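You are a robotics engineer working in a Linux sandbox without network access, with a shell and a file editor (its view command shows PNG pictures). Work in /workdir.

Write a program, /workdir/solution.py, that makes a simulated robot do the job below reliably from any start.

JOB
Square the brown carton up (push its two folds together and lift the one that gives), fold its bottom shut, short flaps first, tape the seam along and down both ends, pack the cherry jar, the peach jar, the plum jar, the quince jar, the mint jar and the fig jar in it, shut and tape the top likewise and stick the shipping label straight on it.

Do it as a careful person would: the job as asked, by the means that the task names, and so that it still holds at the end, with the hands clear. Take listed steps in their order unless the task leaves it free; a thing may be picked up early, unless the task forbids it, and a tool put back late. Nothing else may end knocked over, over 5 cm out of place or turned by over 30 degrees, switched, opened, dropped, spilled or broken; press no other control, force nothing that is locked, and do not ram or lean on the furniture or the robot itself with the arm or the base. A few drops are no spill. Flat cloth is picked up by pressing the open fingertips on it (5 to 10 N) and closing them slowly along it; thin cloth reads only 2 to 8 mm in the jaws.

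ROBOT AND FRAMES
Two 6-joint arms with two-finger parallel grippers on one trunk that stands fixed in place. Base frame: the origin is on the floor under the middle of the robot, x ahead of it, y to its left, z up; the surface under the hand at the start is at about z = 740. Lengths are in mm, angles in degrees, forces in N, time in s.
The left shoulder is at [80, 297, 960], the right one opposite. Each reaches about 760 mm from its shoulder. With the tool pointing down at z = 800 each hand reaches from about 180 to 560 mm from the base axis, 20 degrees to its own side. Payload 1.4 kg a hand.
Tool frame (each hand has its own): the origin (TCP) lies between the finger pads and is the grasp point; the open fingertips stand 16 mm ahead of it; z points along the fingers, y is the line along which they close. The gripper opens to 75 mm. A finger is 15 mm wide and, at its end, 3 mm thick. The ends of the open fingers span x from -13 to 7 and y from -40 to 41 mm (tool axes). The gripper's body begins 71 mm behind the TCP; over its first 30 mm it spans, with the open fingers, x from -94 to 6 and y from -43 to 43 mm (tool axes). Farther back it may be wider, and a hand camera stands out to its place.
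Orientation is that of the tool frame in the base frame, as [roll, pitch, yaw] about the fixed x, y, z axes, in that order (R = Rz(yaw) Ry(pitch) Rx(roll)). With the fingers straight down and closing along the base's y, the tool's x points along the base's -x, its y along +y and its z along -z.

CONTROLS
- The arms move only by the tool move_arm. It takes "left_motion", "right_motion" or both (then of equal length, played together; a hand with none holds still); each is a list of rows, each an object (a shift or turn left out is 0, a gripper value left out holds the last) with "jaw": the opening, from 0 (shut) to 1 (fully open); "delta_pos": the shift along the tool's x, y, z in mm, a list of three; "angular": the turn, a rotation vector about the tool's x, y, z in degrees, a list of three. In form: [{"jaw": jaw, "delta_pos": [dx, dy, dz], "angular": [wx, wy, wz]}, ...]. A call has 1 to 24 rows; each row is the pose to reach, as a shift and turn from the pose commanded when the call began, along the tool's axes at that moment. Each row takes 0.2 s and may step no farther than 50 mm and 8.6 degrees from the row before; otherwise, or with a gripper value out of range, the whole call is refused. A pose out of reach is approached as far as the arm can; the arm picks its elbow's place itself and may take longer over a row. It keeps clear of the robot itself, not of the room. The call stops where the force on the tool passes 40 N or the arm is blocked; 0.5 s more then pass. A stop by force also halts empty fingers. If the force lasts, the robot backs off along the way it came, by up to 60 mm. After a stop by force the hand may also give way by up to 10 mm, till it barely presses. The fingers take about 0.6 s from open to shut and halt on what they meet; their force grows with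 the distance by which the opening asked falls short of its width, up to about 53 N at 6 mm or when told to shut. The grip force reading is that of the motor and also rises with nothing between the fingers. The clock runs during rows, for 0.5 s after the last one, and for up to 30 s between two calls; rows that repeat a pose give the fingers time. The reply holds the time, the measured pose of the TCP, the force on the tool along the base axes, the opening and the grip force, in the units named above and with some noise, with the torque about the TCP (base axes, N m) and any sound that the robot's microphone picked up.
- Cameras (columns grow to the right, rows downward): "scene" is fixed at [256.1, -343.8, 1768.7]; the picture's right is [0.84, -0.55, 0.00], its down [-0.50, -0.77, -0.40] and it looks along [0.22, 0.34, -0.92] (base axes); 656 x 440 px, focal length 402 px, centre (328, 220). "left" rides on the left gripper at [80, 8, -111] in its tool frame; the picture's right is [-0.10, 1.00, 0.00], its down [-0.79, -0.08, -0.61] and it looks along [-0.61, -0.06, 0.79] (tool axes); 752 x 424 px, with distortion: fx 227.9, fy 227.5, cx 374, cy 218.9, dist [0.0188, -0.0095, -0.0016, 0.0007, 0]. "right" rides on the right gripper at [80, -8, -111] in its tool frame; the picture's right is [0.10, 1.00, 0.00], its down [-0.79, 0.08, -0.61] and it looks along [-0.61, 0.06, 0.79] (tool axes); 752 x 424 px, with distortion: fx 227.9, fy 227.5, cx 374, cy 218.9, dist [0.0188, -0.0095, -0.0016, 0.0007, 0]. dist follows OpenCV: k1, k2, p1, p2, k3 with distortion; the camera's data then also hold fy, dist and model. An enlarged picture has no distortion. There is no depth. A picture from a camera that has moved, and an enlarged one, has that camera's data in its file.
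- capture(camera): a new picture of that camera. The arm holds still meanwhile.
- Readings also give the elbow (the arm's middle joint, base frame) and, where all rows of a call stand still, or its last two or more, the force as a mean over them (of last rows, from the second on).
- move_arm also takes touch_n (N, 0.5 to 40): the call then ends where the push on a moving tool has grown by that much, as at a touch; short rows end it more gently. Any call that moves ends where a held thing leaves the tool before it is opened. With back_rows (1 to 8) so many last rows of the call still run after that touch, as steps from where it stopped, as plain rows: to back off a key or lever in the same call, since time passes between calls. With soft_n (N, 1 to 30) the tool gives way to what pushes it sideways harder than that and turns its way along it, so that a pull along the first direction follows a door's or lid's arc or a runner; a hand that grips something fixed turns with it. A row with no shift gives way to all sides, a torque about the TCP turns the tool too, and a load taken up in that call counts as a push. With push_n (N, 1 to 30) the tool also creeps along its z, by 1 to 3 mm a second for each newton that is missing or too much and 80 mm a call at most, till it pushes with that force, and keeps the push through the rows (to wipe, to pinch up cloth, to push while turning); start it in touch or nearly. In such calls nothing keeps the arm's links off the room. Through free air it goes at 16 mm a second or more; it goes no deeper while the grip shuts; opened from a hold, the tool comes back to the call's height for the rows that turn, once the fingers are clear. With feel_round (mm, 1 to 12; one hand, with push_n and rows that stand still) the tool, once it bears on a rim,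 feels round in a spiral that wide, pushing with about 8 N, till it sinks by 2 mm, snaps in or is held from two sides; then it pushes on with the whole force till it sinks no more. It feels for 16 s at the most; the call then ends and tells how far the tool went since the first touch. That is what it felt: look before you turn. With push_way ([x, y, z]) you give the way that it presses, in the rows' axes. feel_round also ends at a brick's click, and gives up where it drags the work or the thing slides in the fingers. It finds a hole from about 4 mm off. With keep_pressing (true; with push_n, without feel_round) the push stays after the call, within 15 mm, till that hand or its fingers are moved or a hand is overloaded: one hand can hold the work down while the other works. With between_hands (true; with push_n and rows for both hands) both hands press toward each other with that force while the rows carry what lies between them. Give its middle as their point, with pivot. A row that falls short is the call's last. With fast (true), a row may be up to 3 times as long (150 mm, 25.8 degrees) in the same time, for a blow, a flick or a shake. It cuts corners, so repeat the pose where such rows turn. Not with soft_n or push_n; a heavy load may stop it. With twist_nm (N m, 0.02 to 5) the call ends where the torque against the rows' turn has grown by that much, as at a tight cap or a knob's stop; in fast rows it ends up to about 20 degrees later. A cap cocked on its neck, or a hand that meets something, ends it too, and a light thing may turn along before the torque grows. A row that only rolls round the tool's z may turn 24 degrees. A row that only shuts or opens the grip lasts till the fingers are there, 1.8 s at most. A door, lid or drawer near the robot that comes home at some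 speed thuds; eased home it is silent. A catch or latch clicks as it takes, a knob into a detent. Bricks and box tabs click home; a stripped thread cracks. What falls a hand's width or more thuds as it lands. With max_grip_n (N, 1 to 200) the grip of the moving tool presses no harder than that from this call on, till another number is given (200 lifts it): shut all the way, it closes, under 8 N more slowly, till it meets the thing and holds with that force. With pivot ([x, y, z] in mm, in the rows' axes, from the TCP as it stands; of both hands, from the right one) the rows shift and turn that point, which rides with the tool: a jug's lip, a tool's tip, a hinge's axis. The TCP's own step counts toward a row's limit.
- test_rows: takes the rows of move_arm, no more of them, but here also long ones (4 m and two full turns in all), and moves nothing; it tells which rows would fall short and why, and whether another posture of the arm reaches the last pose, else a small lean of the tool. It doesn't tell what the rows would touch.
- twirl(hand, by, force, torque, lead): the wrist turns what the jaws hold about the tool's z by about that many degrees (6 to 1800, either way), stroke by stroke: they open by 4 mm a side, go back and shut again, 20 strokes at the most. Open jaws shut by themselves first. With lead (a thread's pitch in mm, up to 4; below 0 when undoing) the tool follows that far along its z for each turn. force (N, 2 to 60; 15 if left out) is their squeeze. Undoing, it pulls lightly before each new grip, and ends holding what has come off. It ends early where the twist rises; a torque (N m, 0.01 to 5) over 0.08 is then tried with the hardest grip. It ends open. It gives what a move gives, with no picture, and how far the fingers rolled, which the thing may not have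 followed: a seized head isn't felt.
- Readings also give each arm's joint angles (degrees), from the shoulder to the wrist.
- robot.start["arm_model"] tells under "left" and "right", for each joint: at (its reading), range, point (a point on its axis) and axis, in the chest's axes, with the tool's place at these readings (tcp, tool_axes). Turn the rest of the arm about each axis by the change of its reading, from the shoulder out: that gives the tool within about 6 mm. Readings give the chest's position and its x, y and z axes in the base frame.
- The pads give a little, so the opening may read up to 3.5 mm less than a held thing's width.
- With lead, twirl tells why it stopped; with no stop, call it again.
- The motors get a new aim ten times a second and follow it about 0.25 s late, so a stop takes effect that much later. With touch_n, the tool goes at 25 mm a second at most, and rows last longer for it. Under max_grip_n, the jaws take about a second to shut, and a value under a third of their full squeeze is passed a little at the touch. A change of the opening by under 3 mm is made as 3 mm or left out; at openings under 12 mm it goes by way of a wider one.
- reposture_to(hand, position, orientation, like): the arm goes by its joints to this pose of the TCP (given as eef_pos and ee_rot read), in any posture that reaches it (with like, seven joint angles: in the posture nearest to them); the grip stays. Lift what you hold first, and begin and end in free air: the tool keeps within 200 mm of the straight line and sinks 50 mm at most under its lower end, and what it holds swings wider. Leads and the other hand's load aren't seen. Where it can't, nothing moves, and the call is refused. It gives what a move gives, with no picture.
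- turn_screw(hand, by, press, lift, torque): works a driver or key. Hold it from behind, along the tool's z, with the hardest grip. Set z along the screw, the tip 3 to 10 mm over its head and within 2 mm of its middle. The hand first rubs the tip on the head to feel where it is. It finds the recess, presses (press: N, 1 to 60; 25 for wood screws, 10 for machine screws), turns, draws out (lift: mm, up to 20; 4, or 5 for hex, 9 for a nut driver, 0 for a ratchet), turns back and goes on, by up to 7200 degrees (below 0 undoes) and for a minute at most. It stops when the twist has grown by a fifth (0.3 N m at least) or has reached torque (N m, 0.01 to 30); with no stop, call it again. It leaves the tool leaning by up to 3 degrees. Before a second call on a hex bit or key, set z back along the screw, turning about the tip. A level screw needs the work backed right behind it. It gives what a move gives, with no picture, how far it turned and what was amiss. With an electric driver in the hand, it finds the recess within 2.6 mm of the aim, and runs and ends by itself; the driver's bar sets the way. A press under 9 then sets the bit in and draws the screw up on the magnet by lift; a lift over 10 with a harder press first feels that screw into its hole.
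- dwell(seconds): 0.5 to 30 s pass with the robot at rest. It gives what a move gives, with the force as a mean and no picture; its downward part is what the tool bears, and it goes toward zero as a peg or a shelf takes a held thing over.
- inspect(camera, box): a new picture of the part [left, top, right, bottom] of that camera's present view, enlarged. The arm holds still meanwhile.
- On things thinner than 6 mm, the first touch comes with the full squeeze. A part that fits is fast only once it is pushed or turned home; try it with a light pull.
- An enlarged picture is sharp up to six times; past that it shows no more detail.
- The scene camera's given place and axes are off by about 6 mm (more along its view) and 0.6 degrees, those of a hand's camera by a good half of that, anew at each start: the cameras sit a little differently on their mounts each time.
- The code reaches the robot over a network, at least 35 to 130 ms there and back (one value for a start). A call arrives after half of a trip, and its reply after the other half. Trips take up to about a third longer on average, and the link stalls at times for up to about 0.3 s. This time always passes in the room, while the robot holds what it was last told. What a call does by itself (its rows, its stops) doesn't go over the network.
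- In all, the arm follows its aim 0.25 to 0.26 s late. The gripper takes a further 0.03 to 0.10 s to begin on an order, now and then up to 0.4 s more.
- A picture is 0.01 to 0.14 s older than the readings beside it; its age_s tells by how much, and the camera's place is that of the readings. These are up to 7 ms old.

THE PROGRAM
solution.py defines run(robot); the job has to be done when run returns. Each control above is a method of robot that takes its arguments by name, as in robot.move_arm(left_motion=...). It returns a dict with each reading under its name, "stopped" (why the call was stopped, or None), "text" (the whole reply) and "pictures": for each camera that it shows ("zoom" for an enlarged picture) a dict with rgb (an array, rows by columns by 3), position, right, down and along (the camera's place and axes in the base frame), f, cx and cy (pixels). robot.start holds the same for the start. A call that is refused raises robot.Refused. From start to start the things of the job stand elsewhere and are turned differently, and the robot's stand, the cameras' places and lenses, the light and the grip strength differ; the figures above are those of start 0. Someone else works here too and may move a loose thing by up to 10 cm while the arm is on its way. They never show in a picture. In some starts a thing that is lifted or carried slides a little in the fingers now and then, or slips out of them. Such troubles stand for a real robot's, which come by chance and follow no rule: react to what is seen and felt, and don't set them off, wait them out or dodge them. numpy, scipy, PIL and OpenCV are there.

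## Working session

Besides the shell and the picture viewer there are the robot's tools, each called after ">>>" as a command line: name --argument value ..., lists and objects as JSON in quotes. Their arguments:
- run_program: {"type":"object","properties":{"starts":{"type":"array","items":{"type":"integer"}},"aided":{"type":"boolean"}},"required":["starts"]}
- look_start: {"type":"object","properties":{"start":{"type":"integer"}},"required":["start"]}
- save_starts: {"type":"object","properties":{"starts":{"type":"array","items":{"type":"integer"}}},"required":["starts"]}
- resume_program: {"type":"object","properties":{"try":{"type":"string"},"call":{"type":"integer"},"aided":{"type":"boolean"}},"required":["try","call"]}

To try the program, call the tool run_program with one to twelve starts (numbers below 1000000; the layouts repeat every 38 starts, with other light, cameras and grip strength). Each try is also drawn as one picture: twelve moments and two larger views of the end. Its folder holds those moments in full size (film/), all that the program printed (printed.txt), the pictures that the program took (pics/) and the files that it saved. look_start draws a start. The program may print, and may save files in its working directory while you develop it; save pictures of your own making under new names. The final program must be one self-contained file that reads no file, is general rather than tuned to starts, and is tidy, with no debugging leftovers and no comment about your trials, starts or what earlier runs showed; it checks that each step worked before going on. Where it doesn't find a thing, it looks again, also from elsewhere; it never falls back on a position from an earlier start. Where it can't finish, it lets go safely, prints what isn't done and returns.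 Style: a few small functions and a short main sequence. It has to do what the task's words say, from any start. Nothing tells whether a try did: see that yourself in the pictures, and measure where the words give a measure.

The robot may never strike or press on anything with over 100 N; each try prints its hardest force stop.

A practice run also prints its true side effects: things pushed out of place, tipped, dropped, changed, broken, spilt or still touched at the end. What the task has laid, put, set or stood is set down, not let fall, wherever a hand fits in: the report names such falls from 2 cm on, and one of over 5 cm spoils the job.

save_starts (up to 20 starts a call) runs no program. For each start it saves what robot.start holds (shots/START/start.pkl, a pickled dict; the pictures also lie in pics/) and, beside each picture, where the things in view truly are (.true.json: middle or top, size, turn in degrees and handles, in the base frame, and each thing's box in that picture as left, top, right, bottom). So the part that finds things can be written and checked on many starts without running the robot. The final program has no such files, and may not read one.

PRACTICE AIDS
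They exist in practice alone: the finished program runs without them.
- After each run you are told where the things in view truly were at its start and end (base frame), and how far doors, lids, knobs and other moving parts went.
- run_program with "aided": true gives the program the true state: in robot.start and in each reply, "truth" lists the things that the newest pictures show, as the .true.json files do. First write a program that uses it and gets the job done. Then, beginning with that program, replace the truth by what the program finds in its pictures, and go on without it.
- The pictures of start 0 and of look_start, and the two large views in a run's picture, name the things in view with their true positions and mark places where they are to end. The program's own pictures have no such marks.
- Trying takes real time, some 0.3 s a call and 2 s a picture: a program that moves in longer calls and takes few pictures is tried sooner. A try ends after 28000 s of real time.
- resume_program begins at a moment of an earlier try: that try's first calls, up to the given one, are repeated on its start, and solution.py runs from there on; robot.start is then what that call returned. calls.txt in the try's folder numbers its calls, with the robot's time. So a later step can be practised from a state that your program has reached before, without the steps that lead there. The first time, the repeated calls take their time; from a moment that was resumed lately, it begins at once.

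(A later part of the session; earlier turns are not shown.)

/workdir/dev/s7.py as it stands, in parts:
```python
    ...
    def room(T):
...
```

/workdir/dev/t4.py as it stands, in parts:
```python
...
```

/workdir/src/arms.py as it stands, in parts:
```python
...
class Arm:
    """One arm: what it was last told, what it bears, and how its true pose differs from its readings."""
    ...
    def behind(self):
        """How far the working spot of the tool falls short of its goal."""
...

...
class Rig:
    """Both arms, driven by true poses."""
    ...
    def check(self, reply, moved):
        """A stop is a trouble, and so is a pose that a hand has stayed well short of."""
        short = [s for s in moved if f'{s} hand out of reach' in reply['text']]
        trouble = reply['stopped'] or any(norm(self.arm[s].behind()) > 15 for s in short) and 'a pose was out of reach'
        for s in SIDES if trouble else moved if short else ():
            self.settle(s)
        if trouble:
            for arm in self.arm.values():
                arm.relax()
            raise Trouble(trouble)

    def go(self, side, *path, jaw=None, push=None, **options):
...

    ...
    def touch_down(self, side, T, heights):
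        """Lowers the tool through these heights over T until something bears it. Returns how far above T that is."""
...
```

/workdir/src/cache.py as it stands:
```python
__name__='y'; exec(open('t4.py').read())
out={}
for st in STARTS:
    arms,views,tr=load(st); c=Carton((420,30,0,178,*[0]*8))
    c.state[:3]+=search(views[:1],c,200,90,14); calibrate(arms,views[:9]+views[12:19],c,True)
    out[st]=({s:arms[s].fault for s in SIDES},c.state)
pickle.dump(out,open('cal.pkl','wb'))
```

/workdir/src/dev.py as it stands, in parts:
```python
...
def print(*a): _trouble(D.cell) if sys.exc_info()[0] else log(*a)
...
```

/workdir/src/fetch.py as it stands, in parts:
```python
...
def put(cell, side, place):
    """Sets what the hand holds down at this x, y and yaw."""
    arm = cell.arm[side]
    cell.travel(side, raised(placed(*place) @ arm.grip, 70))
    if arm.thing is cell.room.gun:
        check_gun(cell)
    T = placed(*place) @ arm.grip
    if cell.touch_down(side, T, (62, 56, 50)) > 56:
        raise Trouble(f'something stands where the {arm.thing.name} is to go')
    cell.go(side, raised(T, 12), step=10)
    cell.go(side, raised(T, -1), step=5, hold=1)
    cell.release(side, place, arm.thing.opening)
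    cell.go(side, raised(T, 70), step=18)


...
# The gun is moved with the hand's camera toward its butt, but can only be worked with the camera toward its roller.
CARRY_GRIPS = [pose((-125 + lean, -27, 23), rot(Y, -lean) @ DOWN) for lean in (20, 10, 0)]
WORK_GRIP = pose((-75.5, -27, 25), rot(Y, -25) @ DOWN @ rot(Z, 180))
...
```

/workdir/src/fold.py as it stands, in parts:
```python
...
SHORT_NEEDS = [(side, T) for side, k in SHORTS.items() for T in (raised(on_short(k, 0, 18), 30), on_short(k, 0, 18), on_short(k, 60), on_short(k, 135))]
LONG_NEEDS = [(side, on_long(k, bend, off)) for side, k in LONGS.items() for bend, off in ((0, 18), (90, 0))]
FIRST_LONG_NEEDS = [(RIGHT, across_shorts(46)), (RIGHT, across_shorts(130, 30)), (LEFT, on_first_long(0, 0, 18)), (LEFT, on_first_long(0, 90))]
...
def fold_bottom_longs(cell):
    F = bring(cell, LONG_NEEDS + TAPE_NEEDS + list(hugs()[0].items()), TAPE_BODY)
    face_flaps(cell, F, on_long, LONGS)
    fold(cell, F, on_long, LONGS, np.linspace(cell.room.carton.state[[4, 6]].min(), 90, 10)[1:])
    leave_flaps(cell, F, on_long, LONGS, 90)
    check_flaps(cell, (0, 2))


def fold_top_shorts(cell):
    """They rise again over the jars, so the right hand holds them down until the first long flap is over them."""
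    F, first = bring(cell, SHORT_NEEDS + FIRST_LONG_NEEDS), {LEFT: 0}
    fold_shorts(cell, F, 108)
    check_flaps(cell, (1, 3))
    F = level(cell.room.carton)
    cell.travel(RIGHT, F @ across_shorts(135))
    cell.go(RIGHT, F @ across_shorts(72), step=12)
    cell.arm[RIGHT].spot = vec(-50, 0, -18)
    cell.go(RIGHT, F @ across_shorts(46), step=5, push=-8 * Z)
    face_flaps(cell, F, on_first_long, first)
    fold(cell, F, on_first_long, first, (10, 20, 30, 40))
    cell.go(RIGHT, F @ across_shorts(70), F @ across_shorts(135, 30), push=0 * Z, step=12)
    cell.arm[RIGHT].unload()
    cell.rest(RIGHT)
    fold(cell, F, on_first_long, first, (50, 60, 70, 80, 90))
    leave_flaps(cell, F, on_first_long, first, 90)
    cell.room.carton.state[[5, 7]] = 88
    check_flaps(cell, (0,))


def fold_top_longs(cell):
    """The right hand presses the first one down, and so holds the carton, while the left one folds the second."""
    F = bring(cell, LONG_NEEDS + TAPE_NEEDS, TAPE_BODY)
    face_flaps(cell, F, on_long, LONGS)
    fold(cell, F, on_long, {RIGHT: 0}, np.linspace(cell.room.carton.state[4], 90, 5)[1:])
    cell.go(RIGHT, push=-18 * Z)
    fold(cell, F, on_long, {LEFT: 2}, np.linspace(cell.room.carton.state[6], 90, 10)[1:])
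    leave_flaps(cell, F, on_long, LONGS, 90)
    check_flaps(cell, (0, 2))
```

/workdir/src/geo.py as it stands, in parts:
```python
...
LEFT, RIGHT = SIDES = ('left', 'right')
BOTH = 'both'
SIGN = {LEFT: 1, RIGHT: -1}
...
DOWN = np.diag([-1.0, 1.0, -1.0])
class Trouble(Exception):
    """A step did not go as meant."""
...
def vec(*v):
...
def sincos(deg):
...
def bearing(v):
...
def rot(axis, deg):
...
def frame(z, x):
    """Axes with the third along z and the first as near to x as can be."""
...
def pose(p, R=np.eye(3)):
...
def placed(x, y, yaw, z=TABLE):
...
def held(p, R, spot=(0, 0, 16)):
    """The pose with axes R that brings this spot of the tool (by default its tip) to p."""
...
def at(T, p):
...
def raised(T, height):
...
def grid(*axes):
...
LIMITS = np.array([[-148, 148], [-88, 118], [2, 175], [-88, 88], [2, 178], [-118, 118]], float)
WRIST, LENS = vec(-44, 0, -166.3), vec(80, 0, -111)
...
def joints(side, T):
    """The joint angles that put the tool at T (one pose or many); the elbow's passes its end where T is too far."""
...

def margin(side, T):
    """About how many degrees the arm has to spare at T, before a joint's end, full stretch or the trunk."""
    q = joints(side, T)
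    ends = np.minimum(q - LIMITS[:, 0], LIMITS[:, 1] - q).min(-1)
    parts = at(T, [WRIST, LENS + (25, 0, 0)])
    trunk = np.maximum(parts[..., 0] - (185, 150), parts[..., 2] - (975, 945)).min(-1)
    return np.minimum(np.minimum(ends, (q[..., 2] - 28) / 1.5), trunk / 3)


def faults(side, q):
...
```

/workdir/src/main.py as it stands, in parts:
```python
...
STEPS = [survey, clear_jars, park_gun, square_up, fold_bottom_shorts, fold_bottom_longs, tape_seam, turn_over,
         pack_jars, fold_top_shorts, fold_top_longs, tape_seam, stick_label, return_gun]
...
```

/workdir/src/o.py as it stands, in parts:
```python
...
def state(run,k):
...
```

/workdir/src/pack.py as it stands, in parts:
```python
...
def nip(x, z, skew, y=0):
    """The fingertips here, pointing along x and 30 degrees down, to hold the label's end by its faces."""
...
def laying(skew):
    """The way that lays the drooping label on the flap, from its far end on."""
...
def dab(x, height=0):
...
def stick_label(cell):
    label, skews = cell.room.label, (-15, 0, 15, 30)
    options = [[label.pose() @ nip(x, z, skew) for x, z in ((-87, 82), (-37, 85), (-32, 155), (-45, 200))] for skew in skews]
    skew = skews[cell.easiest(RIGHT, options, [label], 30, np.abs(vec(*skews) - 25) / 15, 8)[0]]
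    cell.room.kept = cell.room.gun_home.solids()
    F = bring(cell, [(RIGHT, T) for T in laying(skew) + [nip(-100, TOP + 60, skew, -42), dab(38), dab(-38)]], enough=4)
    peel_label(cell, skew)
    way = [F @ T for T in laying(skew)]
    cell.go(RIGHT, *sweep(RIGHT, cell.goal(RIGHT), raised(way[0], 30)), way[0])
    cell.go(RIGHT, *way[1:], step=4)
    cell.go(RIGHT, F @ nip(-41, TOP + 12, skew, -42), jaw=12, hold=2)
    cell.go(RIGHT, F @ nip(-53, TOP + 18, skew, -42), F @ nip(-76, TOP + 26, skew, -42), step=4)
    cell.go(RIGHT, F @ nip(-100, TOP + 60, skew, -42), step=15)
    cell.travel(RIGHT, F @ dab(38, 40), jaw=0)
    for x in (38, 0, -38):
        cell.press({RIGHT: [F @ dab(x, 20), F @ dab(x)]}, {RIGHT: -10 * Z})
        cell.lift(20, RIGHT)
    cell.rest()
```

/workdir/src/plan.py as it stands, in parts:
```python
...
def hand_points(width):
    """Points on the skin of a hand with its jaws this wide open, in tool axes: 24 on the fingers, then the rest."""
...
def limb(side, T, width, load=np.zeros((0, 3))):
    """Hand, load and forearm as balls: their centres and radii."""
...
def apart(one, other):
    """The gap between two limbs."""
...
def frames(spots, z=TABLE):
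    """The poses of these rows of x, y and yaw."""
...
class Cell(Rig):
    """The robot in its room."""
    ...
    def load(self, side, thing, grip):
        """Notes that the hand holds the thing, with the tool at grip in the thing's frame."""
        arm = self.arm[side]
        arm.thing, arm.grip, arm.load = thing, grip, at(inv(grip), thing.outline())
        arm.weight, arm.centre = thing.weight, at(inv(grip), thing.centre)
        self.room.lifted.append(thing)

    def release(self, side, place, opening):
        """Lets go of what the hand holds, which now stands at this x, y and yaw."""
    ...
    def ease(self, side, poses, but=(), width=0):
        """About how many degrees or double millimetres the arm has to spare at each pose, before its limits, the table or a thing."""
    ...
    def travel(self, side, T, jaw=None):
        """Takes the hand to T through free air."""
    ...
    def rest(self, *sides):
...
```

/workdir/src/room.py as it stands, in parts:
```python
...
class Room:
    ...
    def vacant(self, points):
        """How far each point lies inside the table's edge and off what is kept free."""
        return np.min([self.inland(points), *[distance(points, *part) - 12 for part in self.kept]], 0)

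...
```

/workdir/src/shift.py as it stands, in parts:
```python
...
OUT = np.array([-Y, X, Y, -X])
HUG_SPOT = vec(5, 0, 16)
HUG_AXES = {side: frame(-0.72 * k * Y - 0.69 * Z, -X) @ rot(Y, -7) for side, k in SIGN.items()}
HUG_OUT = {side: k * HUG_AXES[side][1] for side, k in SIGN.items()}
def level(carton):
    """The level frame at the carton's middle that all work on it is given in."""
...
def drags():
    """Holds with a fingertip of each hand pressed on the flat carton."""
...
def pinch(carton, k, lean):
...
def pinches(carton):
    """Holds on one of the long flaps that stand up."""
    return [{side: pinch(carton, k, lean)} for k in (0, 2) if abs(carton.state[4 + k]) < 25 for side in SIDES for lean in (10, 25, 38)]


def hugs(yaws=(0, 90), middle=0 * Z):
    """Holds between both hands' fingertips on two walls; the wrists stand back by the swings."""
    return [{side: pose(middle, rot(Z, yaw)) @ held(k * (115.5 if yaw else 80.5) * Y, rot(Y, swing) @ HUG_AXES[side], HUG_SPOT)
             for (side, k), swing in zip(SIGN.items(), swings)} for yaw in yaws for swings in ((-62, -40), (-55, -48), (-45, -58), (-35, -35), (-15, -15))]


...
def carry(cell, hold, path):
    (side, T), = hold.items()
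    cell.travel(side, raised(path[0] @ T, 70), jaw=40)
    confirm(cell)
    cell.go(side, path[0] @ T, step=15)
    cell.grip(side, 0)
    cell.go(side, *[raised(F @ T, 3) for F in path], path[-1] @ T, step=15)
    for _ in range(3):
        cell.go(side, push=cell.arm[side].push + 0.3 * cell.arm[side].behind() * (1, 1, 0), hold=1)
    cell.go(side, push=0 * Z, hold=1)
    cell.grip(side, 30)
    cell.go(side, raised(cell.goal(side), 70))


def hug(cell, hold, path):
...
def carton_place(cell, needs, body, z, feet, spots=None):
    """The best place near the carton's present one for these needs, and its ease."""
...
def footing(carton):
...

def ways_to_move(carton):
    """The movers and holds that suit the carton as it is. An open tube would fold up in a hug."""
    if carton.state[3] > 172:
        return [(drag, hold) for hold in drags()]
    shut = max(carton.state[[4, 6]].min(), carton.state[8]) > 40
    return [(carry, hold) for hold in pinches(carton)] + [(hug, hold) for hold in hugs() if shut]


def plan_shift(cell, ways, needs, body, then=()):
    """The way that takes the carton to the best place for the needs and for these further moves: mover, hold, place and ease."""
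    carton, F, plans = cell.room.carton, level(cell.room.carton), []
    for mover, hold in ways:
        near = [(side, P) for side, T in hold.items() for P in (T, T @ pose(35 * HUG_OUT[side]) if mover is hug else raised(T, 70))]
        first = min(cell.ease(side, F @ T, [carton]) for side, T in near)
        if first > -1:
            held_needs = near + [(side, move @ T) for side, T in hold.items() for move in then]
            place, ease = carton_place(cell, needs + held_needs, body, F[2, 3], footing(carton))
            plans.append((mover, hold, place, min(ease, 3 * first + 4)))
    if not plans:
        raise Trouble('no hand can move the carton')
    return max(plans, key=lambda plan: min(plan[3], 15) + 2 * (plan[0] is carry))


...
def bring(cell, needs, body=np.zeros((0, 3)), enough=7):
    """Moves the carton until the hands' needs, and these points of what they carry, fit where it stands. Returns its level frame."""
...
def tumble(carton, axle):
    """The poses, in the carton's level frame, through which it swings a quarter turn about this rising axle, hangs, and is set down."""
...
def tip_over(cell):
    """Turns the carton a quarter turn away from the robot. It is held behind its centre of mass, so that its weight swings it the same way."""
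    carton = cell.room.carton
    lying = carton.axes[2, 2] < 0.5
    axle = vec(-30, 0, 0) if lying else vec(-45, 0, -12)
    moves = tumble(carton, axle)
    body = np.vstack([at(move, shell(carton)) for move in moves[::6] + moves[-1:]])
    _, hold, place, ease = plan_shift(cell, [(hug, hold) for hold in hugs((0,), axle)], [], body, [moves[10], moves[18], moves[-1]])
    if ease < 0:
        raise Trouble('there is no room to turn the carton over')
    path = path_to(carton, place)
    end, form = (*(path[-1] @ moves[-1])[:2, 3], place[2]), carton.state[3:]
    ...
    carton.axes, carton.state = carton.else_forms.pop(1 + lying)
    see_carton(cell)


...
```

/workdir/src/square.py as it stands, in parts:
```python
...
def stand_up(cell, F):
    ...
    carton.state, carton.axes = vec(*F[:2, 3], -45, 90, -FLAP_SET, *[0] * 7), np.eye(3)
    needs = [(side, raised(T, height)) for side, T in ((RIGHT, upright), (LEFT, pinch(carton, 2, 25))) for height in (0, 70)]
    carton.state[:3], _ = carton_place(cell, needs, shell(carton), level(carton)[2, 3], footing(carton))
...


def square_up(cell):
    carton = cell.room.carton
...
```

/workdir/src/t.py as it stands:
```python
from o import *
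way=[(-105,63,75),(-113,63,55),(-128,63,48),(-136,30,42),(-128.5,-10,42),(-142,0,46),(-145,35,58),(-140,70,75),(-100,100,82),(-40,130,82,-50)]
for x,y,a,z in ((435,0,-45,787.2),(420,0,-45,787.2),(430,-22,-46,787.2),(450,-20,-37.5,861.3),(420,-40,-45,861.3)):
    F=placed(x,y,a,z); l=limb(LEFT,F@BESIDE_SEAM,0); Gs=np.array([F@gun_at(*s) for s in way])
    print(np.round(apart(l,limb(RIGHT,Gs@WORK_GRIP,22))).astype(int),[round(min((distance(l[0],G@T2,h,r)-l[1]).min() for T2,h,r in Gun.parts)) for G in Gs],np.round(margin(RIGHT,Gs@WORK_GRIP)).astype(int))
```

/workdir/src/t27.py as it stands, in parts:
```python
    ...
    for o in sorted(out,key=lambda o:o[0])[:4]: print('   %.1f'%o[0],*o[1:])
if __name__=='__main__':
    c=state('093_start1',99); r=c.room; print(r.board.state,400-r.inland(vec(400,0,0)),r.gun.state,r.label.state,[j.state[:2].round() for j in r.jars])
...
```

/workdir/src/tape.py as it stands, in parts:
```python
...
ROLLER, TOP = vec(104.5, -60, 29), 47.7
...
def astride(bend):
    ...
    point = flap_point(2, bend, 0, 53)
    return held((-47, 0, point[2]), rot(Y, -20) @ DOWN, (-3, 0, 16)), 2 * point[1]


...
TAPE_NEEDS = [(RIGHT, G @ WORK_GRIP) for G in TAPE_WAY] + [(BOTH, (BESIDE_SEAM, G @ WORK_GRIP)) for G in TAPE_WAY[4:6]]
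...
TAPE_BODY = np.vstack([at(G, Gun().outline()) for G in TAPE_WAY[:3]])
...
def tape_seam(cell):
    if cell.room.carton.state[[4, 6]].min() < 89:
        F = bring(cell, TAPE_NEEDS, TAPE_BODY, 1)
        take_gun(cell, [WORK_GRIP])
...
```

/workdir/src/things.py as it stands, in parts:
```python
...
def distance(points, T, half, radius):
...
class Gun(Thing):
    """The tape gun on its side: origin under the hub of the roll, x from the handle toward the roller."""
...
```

View /workdir/pics/a.png

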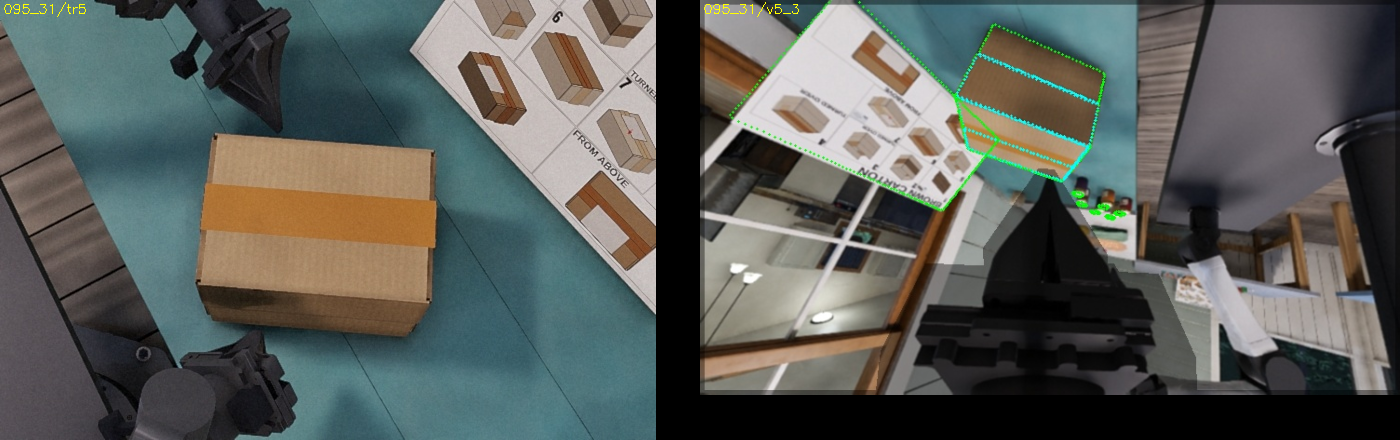

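```bash
cd /workdir/src; ./e <<'E'
fn('geo.py','margin','''def margin(side, T):
    """About how many degrees the arm has to spare at T, before a joint's end, full stretch or the trunk."""
    q = joints(side, T)
    ends = np.minimum(q - LIMITS[:, 0], LIMITS[:, 1] - q).min(-1)
    stretch = 516 * (1 - sincos((q[..., 2] - 13.8) / 2)[1]) + 3 * np.minimum(q[..., 2] - 18.2, 0)
    parts = at(T, [WRIST, LENS + (5, 0, -16)])
    trunk = np.maximum(parts[..., 0] - 187, parts[..., 2] - (975, 960)).min(-1)
    return np.minimum(np.minimum(ends, (stretch - 3) / 2.2), trunk / 3)
''')
sub('arms.py','''        """A stop is a trouble, and so is a pose that a hand has stayed well short of."""
        short = [s for s in moved if f'{s} hand out of reach' in reply['text']]
        trouble = reply['stopped'] or any(norm(self.arm[s].behind()) > 15 for s in short) and 'a pose was out of reach'
''','''        """A stop by force or by a slip is a trouble, and so is a pose that a hand has stayed well short of."""
        blocked = 'blocked' in (reply['stopped'] or '')
        short = [s for s in moved if blocked or f'{s} hand out of reach' in reply['text']]
        trouble = not blocked and reply['stopped'] or any(norm(self.arm[s].behind()) > 15 for s in short) and 'a pose was not reached'
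''')
sub('shift.py',"vec(-45, 0, -12)","vec(-28, 0, -12)")
sub('fetch.py',"if cell.touch_down(side, T, (62, 56, 50)) > 56:\n        raise Trouble(f'something stands where the {arm.thing.name} is to go')","if isinstance(arm.thing, Jar) and cell.touch_down(side, T, (62, 56, 50)) > 56:\n        raise Trouble('something stands where the jar is to go')")
sub('fetch.py',"[pose((-125 + lean, -27, 23), rot(Y, -lean) @ DOWN) for lean in (20, 10, 0)]","[pose((-120 + 0.9 * lean, -27, 23), rot(Y, -lean) @ DOWN) for lean in (30, 20, 10, 0)]")
sub('plan.py',"""        arm.weight, arm.centre = thing.weight, at(inv(grip), thing.centre)
""","""        arm.weight, arm.centre = thing.weight, at(inv(grip), thing.centre)
        if arm.centre[0] < -60:
            arm.load = np.vstack([arm.load, arm.load @ rot(Y, 22).T])
""")
sub('plan.py','''with the tool at grip in the thing's frame."""''','''with the tool at grip in the thing's frame. What is held far from its weight may droop."""''')
E
cat > t28.py <<'E'
from o import *
import o
def fake(cell,hold,path):
    print('  ',[ (s,int(margin(s,np.array([F@T for F in path])).min())) for s,T in hold.items()], path[9][:3,3].round(), path[-1][:3,3].round(),end='')
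o.hug=fake; o.see_carton=lambda c:None
for run in ('093_start2','093_start4','093_start7','093_start5','095_start31','085_start0','085_start14','085_start35','085_start5'):
    c=state(run,7); ca=c.room.carton; ca.else_forms=[]; c.room.kept=[]; F=level(ca)
    print(run,ca.state[:3].round(),[int(min(c.ease(s,F@T@pose(off*HUG_OUT[s]),[ca]) for s,T in h.items() for off in (0,35))) for h in hugs((0,),vec(-28,0,-12))],end='')
    try: o.tip_over(c); o.tip_over(c)
    except Trouble as e: print(e)
    print()
g=Gun(); grip=CARRY_GRIPS[0]; c.load(RIGHT,g,grip); print(c.arm[RIGHT].centre, at(grip,c.arm[RIGHT].load).min(0))
for G in CARRY_GRIPS: print(np.min([distance(at(G,hand_points(55)),*p).min() for p in g.parts[:1]]),at(G,hand_points(55))[:,2].min())
E
python3 t28.py
```

```text
093_start2 [439. -57. -38.] [-1, -1, 0, -1, 0]   [('left', 9), ('right', 3)] [405. -60. 869.] [389. -60. 851.]   [('left', 13), ('right', 12)] [405.   0. 862.] [375.   0. 785.]
093_start4 [457. -58. -40.] [3, 3, 3, 4, -15]   [('left', 8), ('right', 5)] [405. -60. 869.] [389. -60. 851.]   [('left', 12), ('right', 13)] [420.  40. 862.] [390.  40. 785.]
093_start7 [443. -53. -35.] [1, 1, 0, 1, 5]   [('left', 10), ('right', 7)] [390.  20. 869.] [374.  20. 851.]   [('left', 6), ('right', 8)] [405.   0. 862.] [375.   0. 785.]
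093_start5 [446. -55. -39.] [0, 0, 1, 0, -5]   [('left', 9), ('right', 4)] [405. -60. 869.] [389. -60. 851.]   [('left', 13), ('right', 12)] [405.   0. 862.] [375.   0. 785.]
095_start31 [440. -56. -34.] [0, 0, 0, 0, 4]   [('left', 10), ('right', 6)] [390.  20. 869.] [374.  20. 851.]   [('left', 6), ('right', 8)] [405.   0. 862.] [375.   0. 785.]
085_start0 [439. -31. -35.] [0, 0, 0, 0, 4]   [('left', 9), ('right', 5)] [405. -60. 869.] [389. -60. 850.]   [('left', 13), ('right', 12)] [405.   0. 862.] [375.   0. 785.]
085_start14 [438. -38. -39.] [-2, -2, -1, -2, -1]no hand can move the carton

085_start35 [412.   4. -36.] [-9, -9, -8, -9, -5]no hand can move the carton

085_start5 [394.  30. -36.] [-15, -15, -14, -15, -11]no hand can move the carton

[-81.4  15.   40.1] [-188.   -75.   -78.1]
13.611929116625156 5.6435935394489825
15.228834492874952 5.570777064145783
13.76892819212886 6.027538708136159
4.0480216900750055 7.0
```

```bash
cd /workdir/src; ./e <<'E'
sub('shift.py',"pose(middle, rot(Z, yaw)) @ held(k * (115.5 if yaw else 80.5) * Y,","pose((0, 0, 0), rot(Z, yaw)) @ held(middle + k * (115.5 if yaw else 80.5) * Y,")
sub('shift.py',"[(hug, hold) for hold in hugs() if shut]","[(hug, hold) for hold in hugs() + hugs((0,), 40 * X) if shut]")
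sub('shift.py',"""    moves = tumble(carton, axle)
""","""    holds, moves = hugs((0,), axle), tumble(carton, axle)
    if not lying:
        bring(cell, [(side, T @ pose(off * HUG_OUT[side])) for side, T in holds[1].items() for off in (0, 35)])
""")
sub('shift.py',"[(hug, hold) for hold in hugs((0,), axle)], [], body","[(hug, hold) for hold in holds], [], body")
sub('fold.py'," + list(hugs()[0].items())","")
E
cat > t28.py <<'E'
from o import *
import o
def fake(cell,hold,path):
    print('  ',[int(margin(s,np.array([F@T for F in path])).min()) for s,T in hold.items()], path[8][:2,3].round(), round(bearing(path[8][:3,0])),end='')
o.hug=fake; o.see_carton=lambda c:None
for run in ('093_start2','093_start4','093_start7','093_start5','095_start31','085_start0','085_start14','085_start35','085_start5'):
    c=state(run,7); ca=c.room.carton; ca.else_forms=[]; c.room.kept=[]; F=level(ca)
    print(run,ca.state[:3].round(),[int(min(c.ease(s,F@T@pose(off*HUG_OUT[s]),[ca]) for s,T in h.items() for off in (0,35))) for _,h in ways_to_move(ca)],end='')
    try: o.tip_over(c); o.tip_over(c)
    except Trouble as e: print(e)
    print()
E
python3 t28.py; ls t*.py | tr '\n' ' '; grep -l "for .* in range(38)" t*.py
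```

```text
093_start2 [439. -57. -38.] [5, 4, 1, 5, -16, -36, -32, -30, -39, -52, 11, 8, 4, 2, -34]   [20, 12] [525. -60.] -38   [10, 11] [407.  10.] -5   [6, 8] [401.   2.] 0
093_start4 [457. -58. -40.] [11, 8, 5, 5, -29, -42, -38, -35, -44, -55, 15, 11, 5, -12, -44]   [20, 18] [525. -60.] -38   [8, 7] [420. -60.] -5   [12, 13] [416.  28.] 0
093_start7 [443. -53. -35.] [9, 6, 2, 9, -6, -46, -43, -41, -48, -56, 15, 11, 7, 9, -26]   [24, 15] [450. -60.] -7   [10, 11] [398.  10.] -1   [6, 8] [401.   2.] 0
093_start5 [446. -55. -39.] [7, 6, 3, 7, -20, -39, -35, -32, -42, -53, 13, 9, 6, -1, -37]   [20, 14] [525. -60.] -38   [10, 11] [407.  10.] -5   [6, 8] [401.   2.] 0
095_start31 [440. -56. -34.] [8, 5, 2, 8, -4, -45, -43, -41, -47, -56, 14, 10, 6, 11, -24]   [25, 14] [450. -60.] -7   [10, 11] [398.  10.] -1   [6, 8] [401.   2.] 0
085_start0 [439. -31. -35.] [7, 7, 4, 7, -3, -43, -40, -38, -46, -56, 15, 12, 8, 12, -23]   [21, 14] [495.   0.] -30   [10, 11] [403.  18.] -4   [6, 8] [401.   2.] 0
085_start14 [438. -38. -39.] [4, 4, 4, 5, -17, -32, -27, -24, -36, -50, 12, 9, 6, 0, -34]   [19, 12] [495.   0.] -30   [10, 11] [403.  18.] -4   [6, 8] [401.   2.] 0
085_start35 [412.   4. -36.] [-2, -2, -1, -1, 1, -26, -19, -17, -30, -47, 8, 8, 7, 8, -11]   [19, 15] [495.   0.] -30   [9, 8] [416. -52.] -4   [12, 12] [416.  28.] 0
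085_start5 [394.  30. -36.] [-8, -8, -7, -8, -4, -21, -22, -23, -23, -42, 2, 2, 3, 2, 0]   [24, 10] [435.  20.] -7   [10, 11] [396.  20.] -1   [6, 8] [401.   2.] 0
t.py t1.py t10.py t11.py t12.py t13.py t14.py t15.py t16.py t17.py t18.py t19.py t2.py t20.py t21.py t22.py t23.py t24.py t25.py t26.py t27.py t28.py t29.py t3.py t4.py t5.py t6.py t7.py t8.py t9.py tape.py things.py t19.py
```

```bash
cd /workdir/src; cat t19.py | cut -c1-260; cat off.py | cut -c1-220 | head -44
```

```text
__name__='x'; exec(open('t18.py').read())
sys.path.insert(0,'../dev'); import lay
J=np.array([(n,*t['centre'][:2]) for n in range(38) for k,t in lay.things(n).items() if 'jar' in k and 'centre' in t])
rad=np.hypot(J[:,1]-60,J[:,2]-300); o=np.argsort(-rad)
for k in list(o[:8])+list(o[-3:]):
    p=J[k,1:]; az=bearing(p-(60,300))
    print(J[k],rad[k].round(),[round(float(min(margin(LEFT,pose((*p,790+h),rot(Z,az)@rot(Y,-l)@DOWN)) for h in (0,40)))) for l in (0,15,30,40,50,55,60,65)])
print(np.percentile(rad,[10,30,50,70,90]), ((J[:,2]<340)|(rad>440)).mean())
GA=lambda l:pose((-127.5+l,-27,23),rot(Y,-l)@DOWN); GB=pose((-75.5,-27,25),rot(Y,-25)@DOWN@rot(Z,180))
Ws=places(np.arange(180,620,15),np.arange(-660,-100,15),np.arange(-180,180,10))
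for st in STARTS:
    r=R[st]; g=r.gun
    m=np.min([margin(RIGHT,Ws@pose((0,0,h))@G) for G in (GA(15),GB) for h in (0,80)],0); W=Ws[m>6]
    pts=np.vstack([GUNPTS]+[at(G,hand_points(50)) for G in (GA(15),GB)])
    cl=r.clearance(at(W,pts),[r.gun,r.carton]+r.jars); sup=r.inland(at(W,disc(0,0,0,40))).min(1); W=W[(cl>12)&(sup>10)]
    y=at(W,GUNPTS)[...,1].max(1); k=y.argmin()
    print(st,len(W),W[k,:2,3],round(bearing(W[k,:3,0])),'ymax',y[k].round(),'| now ymax',at(g.pose(),GUNPTS)[:,1].max().round(),'m',min(margin(RIGHT,g.pose()@pose((0,0,h))@GA(15)) for h in (0,80)).round())
import pickle,sys,time
for _f in ('geo','arms','sight','things','room','plan'): exec(compile(open(f'/workdir/src/{_f}.py').read(),_f+'.py','exec'))
np.set_printoptions(precision=1,suppress=True,linewidth=200)
STARTS=(0,4,8,9,14,16,19,20,26,28,31,34)
class Stub:
    def __init__(s,side): s.side,s.fault,s.gain=side,FAULT_MEAN.copy(),np.ones(3); s.width=0
    def slack(s): return s._slack
    def true(s): return s.reading
def load(st):
    V=pickle.load(open(f'/workdir/runs/058_start{st}/views.pkl','rb')); arms={s:Stub(s) for s in SIDES}; views=[]; tr={}
    home={v['side']:v['reading'] for v in V[:2]}
    for v in V:
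        for s in SIDES: arms[s].reading=home[s]
        a=arms[v['side']]; a.reading,a.angles,a._slack,a.width=v['reading'],v['angles'],v['slack'],v['width']
        p=dict(v['pic']); p['rgb']=cv2.imdecode(p['rgb'],1)
        views.append(View(a,arms[LEFT if a.side==RIGHT else RIGHT],p))
        for t in v['truth']: tr[t['name']]=t
    return arms,views,tr
def draw(view,things=(),reach=2,scale=1):
    im=np.clip(view.rgb[:,:,::-1]*np.where(view.clear,1,.6)[...,None],0,255).astype(np.uint8); im=cv2.resize(im,None,fx=scale,fy=scale,interpolation=cv2.INTER_CUBIC)
    for t in things:
        o=Outline(view,t,t.state,7)
        if not o.shown.any(): continue
        seen,found,target,normal=edges(view,o,reach); u=view.project(o.points)[0]
        for k in np.flatnonzero(seen):
            cv2.circle(im,tuple(np.round((u[k]+.5)*scale-.5).astype(int).tolist()),1 if scale>1 else 0,((0,255,0) if o.rim[k] else (255,255,0)) if found[k] else (255,0,255),-1)
    return im
def mont(ims,cols,sc=1):
    ims=[cv2.resize(i,None,fx=sc,fy=sc,interpolation=cv2.INTER_AREA) for i in ims]
    while len(ims)%cols: ims.append(ims[0]*0)
    cv2.imwrite('/workdir/pics/a.png',np.vstack([np.hstack(ims[i:i+cols]) for i in range(0,len(ims),cols)]))
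def flat_truth(tr):
    t=tr['brown carton']; p=vec(*t['centre'][:2]); yaw=t['yaw']+90
    s,c=sincos(yaw); return vec(*(p-75*vec(-s,c)),yaw)
def loadc(st):
    arms,views,tr=load(st); f,s=pickle.load(open('/workdir/src/cal.pkl','rb'))[st]
    for k in SIDES: arms[k].fault=f[k]
    c=Carton(s); return arms,views,tr,c,placed(*c.state[:3])@inv(placed(*flat_truth(tr)))
def fitall(views,t,sd,reaches=(6,4,3,2,2),ok=.4):
    n=len(t.state); d=np.zeros((n+48,n+48)); d[:n,:n]=np.diag(vec(*sd)**2); S=[]
    for v in views:
        x,a,sup=refine(v,t,d,0,reaches); S.append(round(float(sup),2))
        if sup>ok: t.state=t.state+x[:n]; d=a
    return S,np.sqrt(d.diagonal()[:n])
```

```bash
cd /workdir/src; mkdir -p old; mv t[0-9]*.py t.py off.py cache.py old/ 2>/dev/null; cat > dry.py <<'E'
"""dry.py [seed] [starts]: plans the whole job without the simulator"""
import sys,traceback,collections
from o import *
import o
from multiprocessing import Pool
def one(a):
    run,seed=a; rng=np.random.default_rng(seed); c=state(run,1); r=c.room; r.kept=[]; r.carton.else_forms=[]
    for j in r.jars: j.__dict__.setdefault('moves',0)
    low=collections.defaultdict(lambda:99); notes=[]; n=[0]
    def move(self,paths,step=30,jaw=None,push=None,hold=0,**k):
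        for s,w in (jaw or {}).items(): self.arm[s].jaw=w; self.arm[s].width=max(w,3)
        for s,p in paths.items():
            p=[p] if isinstance(p,np.ndarray) else list(p); m=margin(s,np.array(p)).min(); who=[f.name for f in traceback.extract_stack() if f.filename=='sol' and f.name not in('go','press','lift','grip','both','roll','travel','touch_down')][-1]
            low[who+s[0]]=min(low[who+s[0]],m); self.arm[s].goal=p[-1]; self.arm[s].push=np.zeros(3)
    Rig.move=move; Rig.call=lambda *a,**k:None; Arm.true=lambda s:s.goal; Arm.force=lambda s:np.zeros(3); Cell.view=lambda *a:None
    Rig.touch_down=lambda self,s,T,h:(self.go(s,T),0)[1]
    def grip(self,s,w,**k):
        self.arm[s].jaw=w; f=sys._getframe(1).f_locals; return f['thing'].width if 'thing' in f else 3
    Rig.grip=grip
    def see(cell):
        cell.rest(); ca=r.carton; ca.else_forms=[]
        if n[0]: ca.state=ca.state+np.r_[rng.normal(size=3)*(7,7,2),np.zeros(9)]; n[0]=0
    o.see_carton=see; o.confirm=o.locate=o.check_flap_held=lambda *a:None; o.check_gun=lambda c:True; o.refind=lambda *a:1; o.check_flaps=lambda c,*a:see(c)
    if not hasattr(o,'_r'): o._r=o.roll; o._p=o.plan_shift
    o.roll=lambda *a,**k:(o._r(*a,**k),True)[1]
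    def ps(*a,**k):
        x=o._p(*a,**k); n[0]=1; notes.append(f'{step.__name__[:1]}{STEPS.index(step)}{x[0].__name__[0]}{x[3]:.0f}'[1:]); return x
    o.plan_shift=ps; t=time.time()
    for step in STEPS[1:]:
        try:
            step(c)
            if step.__name__=='square_up': r.carton.state[4]=-12
        except Trouble as e: notes.append(f'FAIL {step.__name__}: {e} '+'<'.join(f.name for f in traceback.extract_tb(sys.exc_info()[2])[:0:-1])); break
    return f"{run[9:]:>3} {time.time()-t:.0f}s "+' '.join(notes)+' | '+' '.join(f'{k}:{v:.0f}' for k,v in low.items() if v<2)
if __name__=='__main__':
    runs={}
    for f in sorted(glob.glob('/workdir/runs/0[6-9]*/mark1.pkl')+glob.glob('/workdir/runs/[1-9]*/mark1.pkl')):
        run=f.split('/')[3]; runs[int(run[9:])%38]=run
    seed=int(sys.argv[1]); pick=[int(a) for a in sys.argv[2:]] or sorted(runs)
    with Pool(2) as p:
        for line in p.imap(one,[(runs[s],seed+s) for s in pick]): print(line,flush=True)
E
OMP_NUM_THREADS=1 OPENBLAS_NUM_THREADS=1 timeout 550 python3 dry.py 1 2>&1 | cut -c1-260 | tail -30
```

```text
  0 60s 3d20 4c19 5c7 5c7 7h18 7h9 7h13 8c20 9c15 10c7 FAIL stick_label: no hand can move the carton plan_shift<ps<bring<stick_label | 
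  1 54s 3d21 4c15 4c15 5c7 5c7 7h19 7h1 7h5 8c15 9c14 10h-3 10c7 10c7 FAIL tape_seam: no hand can move the carton plan_shift<ps<bring<tape_seam | restl:1 hugl:-2 hugr:2
  2 75s 3d20 4c18 5c7 5c7 7h20 7h9 7h13 8c18 9c15 10c7 | 
  3 78s 4c19 5c7 5c7 7h20 7h9 7h13 8c18 9c15 10c7 10c7 10c7 FAIL stick_label: no hand can move the carton plan_shift<ps<bring<stick_label | open_tubel:-5
  4 64s 4c19 5c7 5c7 7h17 7h8 7h13 8c19 9c15 10h-3 10c7 10c7 | restr:2 restl:1 hugl:-2 hugr:1
  5 62s 4c18 5c7 5c7 5c7 7h16 7h9 7h13 8c18 9c15 10c7 10c7 FAIL stick_label: no hand can move the carton plan_shift<ps<bring<stick_label | 
  6 55s 3d17 4c22 5c7 5c7 7h15 7h9 7h13 8c20 9c15 10h-3 10c7 10c7 | restr:2 restl:1 hugl:-2 hugr:1
  7 52s 3d14 4c19 5c7 5c7 7h19 7h9 7h13 8c20 9c15 10c4 10c4 10c4 FAIL tape_seam: no hand can move the carton plan_shift<ps<bring<tape_seam | carryl:0
  9 63s 4c18 5c7 5c7 7h16 7h8 7h13 8c18 9c15 10c7 10c7 | open_tubel:-6
 14 67s 3d19 4c19 5c7 5c7 7h20 7h9 7h13 8c20 9c15 10h-3 10c7 10c7 | restr:2 restl:1 open_tubel:-15 hugl:-2 hugr:1
 16 62s 3d20 4c5 4c16 5c7 5c7 7h18 7h4 7h8 8c14 9c14 10h-3 10c7 10c7 FAIL tape_seam: no hand can move the carton plan_shift<ps<bring<tape_seam | restr:2 restl:1 hugl:-2 hugr:1
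 20 74s 3d-0 3d9 4c19 5c7 5c7 7h13 7h9 7h11 8c18 9c14 10h-3 10c-3 FAIL fold_top_longs: there is no room to work on the carton bring<fold_top_longs | taker:-8 putr:-4 restr:2 restl:1 open_tuber:2 hugl:-2 hugr:1
 26 59s 3d17 4c19 5c7 5c7 5c7 7h20 7h9 7h13 8c20 9c15 FAIL fold_top_longs: no hand can move the carton plan_shift<ps<bring<fold_top_longs | 
 31 70s 4c19 5c7 5c7 5c7 7h20 7h9 7h13 8c20 9c15 10c7 10c7 | open_tubel:2
 32 68s 3d19 4c18 5c7 5c7 5c7 7h19 7h9 7h13 8c18 9c15 10c6 10c7 | carryl:1
 35 55s 4c18 5c7 5c7 7h20 7h8 7h13 8c19 9c15 10c6 10c7 FAIL stick_label: no hand can move the carton plan_shift<ps<bring<stick_label | carryl:1
```

```bash
cd /workdir/src; cat > a1.py <<'E'
from o import *
c=state('093_start7',7); ca=c.room.carton; c.room.kept=[]
names=[f'long{s[0]}{b}' for s in SIDES for b in (0,90)]+[f'gun{k}' for k in range(8)]+['both4','both5','astr90','astr50up','beside','besideup']
N=LONG_NEEDS+TAPE_NEEDS
def eases(F): return np.array([((apart(limb(LEFT,F@T[0],0),limb(RIGHT,F@T[1],0))-35)/2 if s==BOTH else margin(s,F@T)) for s,T in N])
for z in (861.3,787.2):
    S=grid(np.arange(330,560,10),np.arange(-160,100,10),np.arange(-60,-14,4)); E=eases(frames(S,z)); m=E.min(0); k=m.argmax()
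    print(z,S[k],m[k].round(1),'n>3',(m>3).sum(),'n>0',(m>0).sum(),{n:int(e) for n,e in zip(names,E[:,k]) if e<16})
    for j in np.argsort(E[:,k])[:6]:
        s,T=N[j]
        if s!=BOTH: print('   ',names[j],joints(s,frames(S,z)[k]@T).round())
    for x in (400,430,460,490): i=np.flatnonzero(S[:,0]==x); i=i[m[i].argmax()]; print('  x',S[i],m[i].round(1),{n:int(e) for n,e in zip(names,E[:,i]) if e<m[i]+3})
F=placed(450,-40,-38,787.2)
for skew in (-15,0,15,30): print(skew,[int(margin(RIGHT,F@T)) for T in laying(skew)+[nip(-100,TOP+60,skew,-42),dab(38),dab(-38)]])
E
python3 a1.py
```

```text
861.3 [ 380. -120.  -52.] 6.9 n>3 1638 n>0 1946 {'longr0': 10, 'longr90': 7, 'gun7': 6, 'both4': 11, 'both5': 6, 'astr50up': 9}
    gun7 [ 87.  10. 118.  -0. 153. -16.]
    longr90 [ 50.  -7. 132.  29. 127. 102.]
    astr50up [53. 40. 49. 71. 90.  1.]
    longr0 [ 54. -24. 130.  56. 127. 107.]
  x [ 400. -110.  -44.] 6.9 {'longr90': 9, 'gun7': 6, 'astr50up': 7}
  x [430. -80. -44.] 6.9 {'gun7': 6, 'both5': 9, 'astr50up': 8}
  x [460. -50. -40.] 6.9 {'gun7': 6, 'both5': 8, 'astr50up': 8}
  x [490. -40. -40.] 1.3 {'both5': 1, 'astr50up': 2}
787.2 [480. -90. -44.] 7.0 n>3 292 n>0 537 {'longl0': 14, 'gun5': 13, 'gun6': 8, 'gun7': 6, 'both4': 12, 'both5': 10, 'astr50up': 7}
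    gun7 [ 74.  21. 129. -37. 134. -34.]
    astr50up [43. 51. 45. 63. 90. -1.]
    gun6 [ 75.  15. 125. -26. 135. -33.]
    gun5 [ 70.   6. 122. -14. 129. -29.]
  x [ 400. -160.  -60.] -8.6 {'gun7': -8}
  x [ 430. -160.  -56.] -2.6 {'longl0': 0, 'gun6': -2, 'gun7': -1, 'both5': 0, 'astr50up': 0}
  x [ 460. -120.  -48.] 3.2 {'gun6': 3, 'gun7': 4, 'astr50up': 4}
  x [490. -80. -44.] 7.0 {'gun7': 6, 'both5': 7, 'astr50up': 7}
-15 [-25, -24, -22, -21, -20, -34, 47, 27]
0 [22, 25, 23, 20, 18, 0, 47, 27]
15 [28, 26, 22, 20, 17, 1, 47, 27]
30 [27, 25, 21, 19, 16, 3, 47, 27]
```

```bash
cd /workdir/src; ./e <<'E'
fn('shift.py','pinch','''def pinch(k, lean):
    return pose(76.7 * OUT[k] + 88 * Z, rot(Y, -lean) @ DOWN)
''')
sub('shift.py',"{side: pinch(carton, k, lean)} for k in (0, 2) if abs(carton.state[4 + k]) < 25 for side in SIDES for lean in (10, 25, 38)","{side: pinch(k, lean)} for k in (0, 2) if abs(carton.state[4 + k]) < 25 for side in SIDES for lean in (10, 25, 38, -15, -35)")
sub('square.py',"pinch(carton, 2, 25)","pinch(2, 25)")
sub('shift.py',"cell.travel(side, raised(path[0] @ T, 70), jaw=40)","cell.travel(side, raised(path[0] @ T, 70), jaw=64)")
fn('shift.py','hugs','''def hugs(yaw, middle, swings):
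    """Holds between both hands' fingertips on the long walls or, at a yaw of 90, the short ones; the wrists stand back by each pair of swings."""
    return [{side: pose((0, 0, 0), rot(Z, yaw)) @ held(middle + k * (115.5 if yaw else 80.5) * Y, rot(Y, swing) @ HUG_AXES[side], HUG_SPOT)
             for (side, k), swing in zip(SIGN.items(), pair)} for pair in swings]
''')
fn('shift.py','ways_to_move','''def ways_to_move(carton):
    """The movers and holds that suit the carton as it is. An open tube would fold up in a hug."""
    if carton.state[3] > 172:
        return [(drag, hold) for hold in drags()]
    shut, swings = max(carton.state[[4, 6]].min(), carton.state[8]) > 40, grid(*[(-60, -35, -10, 20)] * 2)
    return [(carry, hold) for hold in pinches(carton)] + [(hug, hold) for yaw, x in ((0, 0), (0, 35), (0, -35), (90, 0)) for hold in hugs(yaw, x * X, swings) if shut]
''')
sub('shift.py',"hugs((0,), axle)","hugs(0, axle, ((-62, -40), (-55, -48), (-45, -58), (-35, -35)))")
sub('shift.py',"""    for mover, hold in ways:
        near = [(side, P) for side, T in hold.items() for P in (T, T @ pose(35 * HUG_OUT[side]) if mover is hug else raised(T, 70))]
        first = min(cell.ease(side, F @ T, [carton]) for side, T in near)
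        if first > -1:
            held_needs = near + [(side, move @ T) for side, T in hold.items() for move in then]
            place, ease = carton_place(cell, needs + held_needs, body, F[2, 3], footing(carton))
            plans.append((mover, hold, place, min(ease, 3 * first + 4)))
    if not plans:
        raise Trouble('no hand can move the carton')
    return max(plans, key=lambda plan: min(plan[3], 15) + 2 * (plan[0] is carry))
""","""    for mover, hold in ways:
        near = [(side, P) for side, T in hold.items() for P in (T, T @ pose(35 * HUG_OUT[side]) if mover is hug else raised(T, 70))]
        first = min(cell.ease(side, F @ T, [carton]) for side, T in near)
        if first > 0:
            held_needs = near + [(side, move @ T) for side, T in hold.items() for move in then]
            place, ease = carton_place(cell, needs + held_needs, body, F[2, 3], footing(carton))
            plans.append((mover, hold, place, min(ease, 3 * first + 2)))
            if plans[-1][3] > 14:
                break
    return max(plans + [(None, None, None, -np.inf)], key=lambda plan: plan[3] + (plan[0] is carry))
""")
sub('tape.py',"rot(Y, -20) @ DOWN, (-3, 0, 16))","rot(Y, -28) @ DOWN, (0, 0, 16))")
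sub('fold.py',"LONG_NEEDS + TAPE_NEEDS, TAPE_BODY)","LONG_NEEDS + TAPE_NEEDS, TAPE_BODY, 4)")
sub('tape.py',"bring(cell, TAPE_NEEDS, TAPE_BODY, 1)","bring(cell, TAPE_NEEDS, TAPE_BODY, 0.5)")
sub('fold.py',"bring(cell, SHORT_NEEDS + FIRST_LONG_NEEDS)","bring(cell, SHORT_NEEDS + FIRST_LONG_NEEDS + [(LEFT, raised(pinch(2, 38), height)) for height in (0, 70)])")
sub('pack.py',"nip(-100, TOP + 60, skew, -42)","nip(-78, TOP + 70, skew, -42)")
sub('room.py',"distance(points, *part) - 12","distance(points, *part) - 40")
sub('dry.py',"x[0].__name__[0]","x[0].__name__[0] if x[0] else \"-\"")
sub('dry.py',"(7,7,2)","(6,6,2)")
E
sed -i "s/{x\[0\].__name__\[0\] if x\[0\] else \"-\"}/{x[0].__name__[0] if x[0] else 0}/" dry.py
OMP_NUM_THREADS=1 OPENBLAS_NUM_THREADS=1 timeout 570 python3 dry.py 1 0 1 3 4 7 14 16 20 26 35 2>&1 | cut -c1-260 | tail -30
```

```text
  0 58s 3d20 4c19 5c7 7h17 7h9 7h13 8c20 9c13 10c7 | 
  1 60s 3d21 4c15 5c7 7h19 7h1 7h5 8c15 9c11 10c7 | hugl:1 hugr:2
  3 50s 4c19 5c7 7h20 7h9 7h13 8c18 9c13 10c7 12h17 FAIL stick_label: the right hand cannot reach its work travel<peel_label<stick_label | open_tubel:-5
  4 46s 4c18 5c7 7h18 7h8 7h13 8c19 9c13 10c7 12h15 | 
  7 49s 3d14 4c19 5c7 7h20 7h9 7h13 8c20 9c13 10c4 120-inf FAIL stick_label: there is no room to work on the carton bring<stick_label | 
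 14 50s 3d19 4c19 5c7 7h19 7h9 7h13 8c20 9c13 10c7 | open_tubel:-15
 16 71s 3d20 4c5 4c15 5c7 7h4 7h8 8c14 9c11 10c7 10c7 | 
 20 52s 3d-0 3d9 4c19 5c7 7h13 7h9 7h13 8c18 9c11 10c-3 10c-3 FAIL fold_top_longs: there is no room to work on the carton bring<fold_top_longs | taker:-8 putr:-4 open_tuber:2
 26 46s 3d17 4c19 5c7 7h16 7h9 7h12 8c16 9c13 10c7 10c7 12h17 FAIL stick_label: the right hand cannot reach its work travel<peel_label<stick_label | 
 35 67s 4c18 5c7 7h17 7h8 7h13 8c19 9c13 10c7 12h17 | 
```

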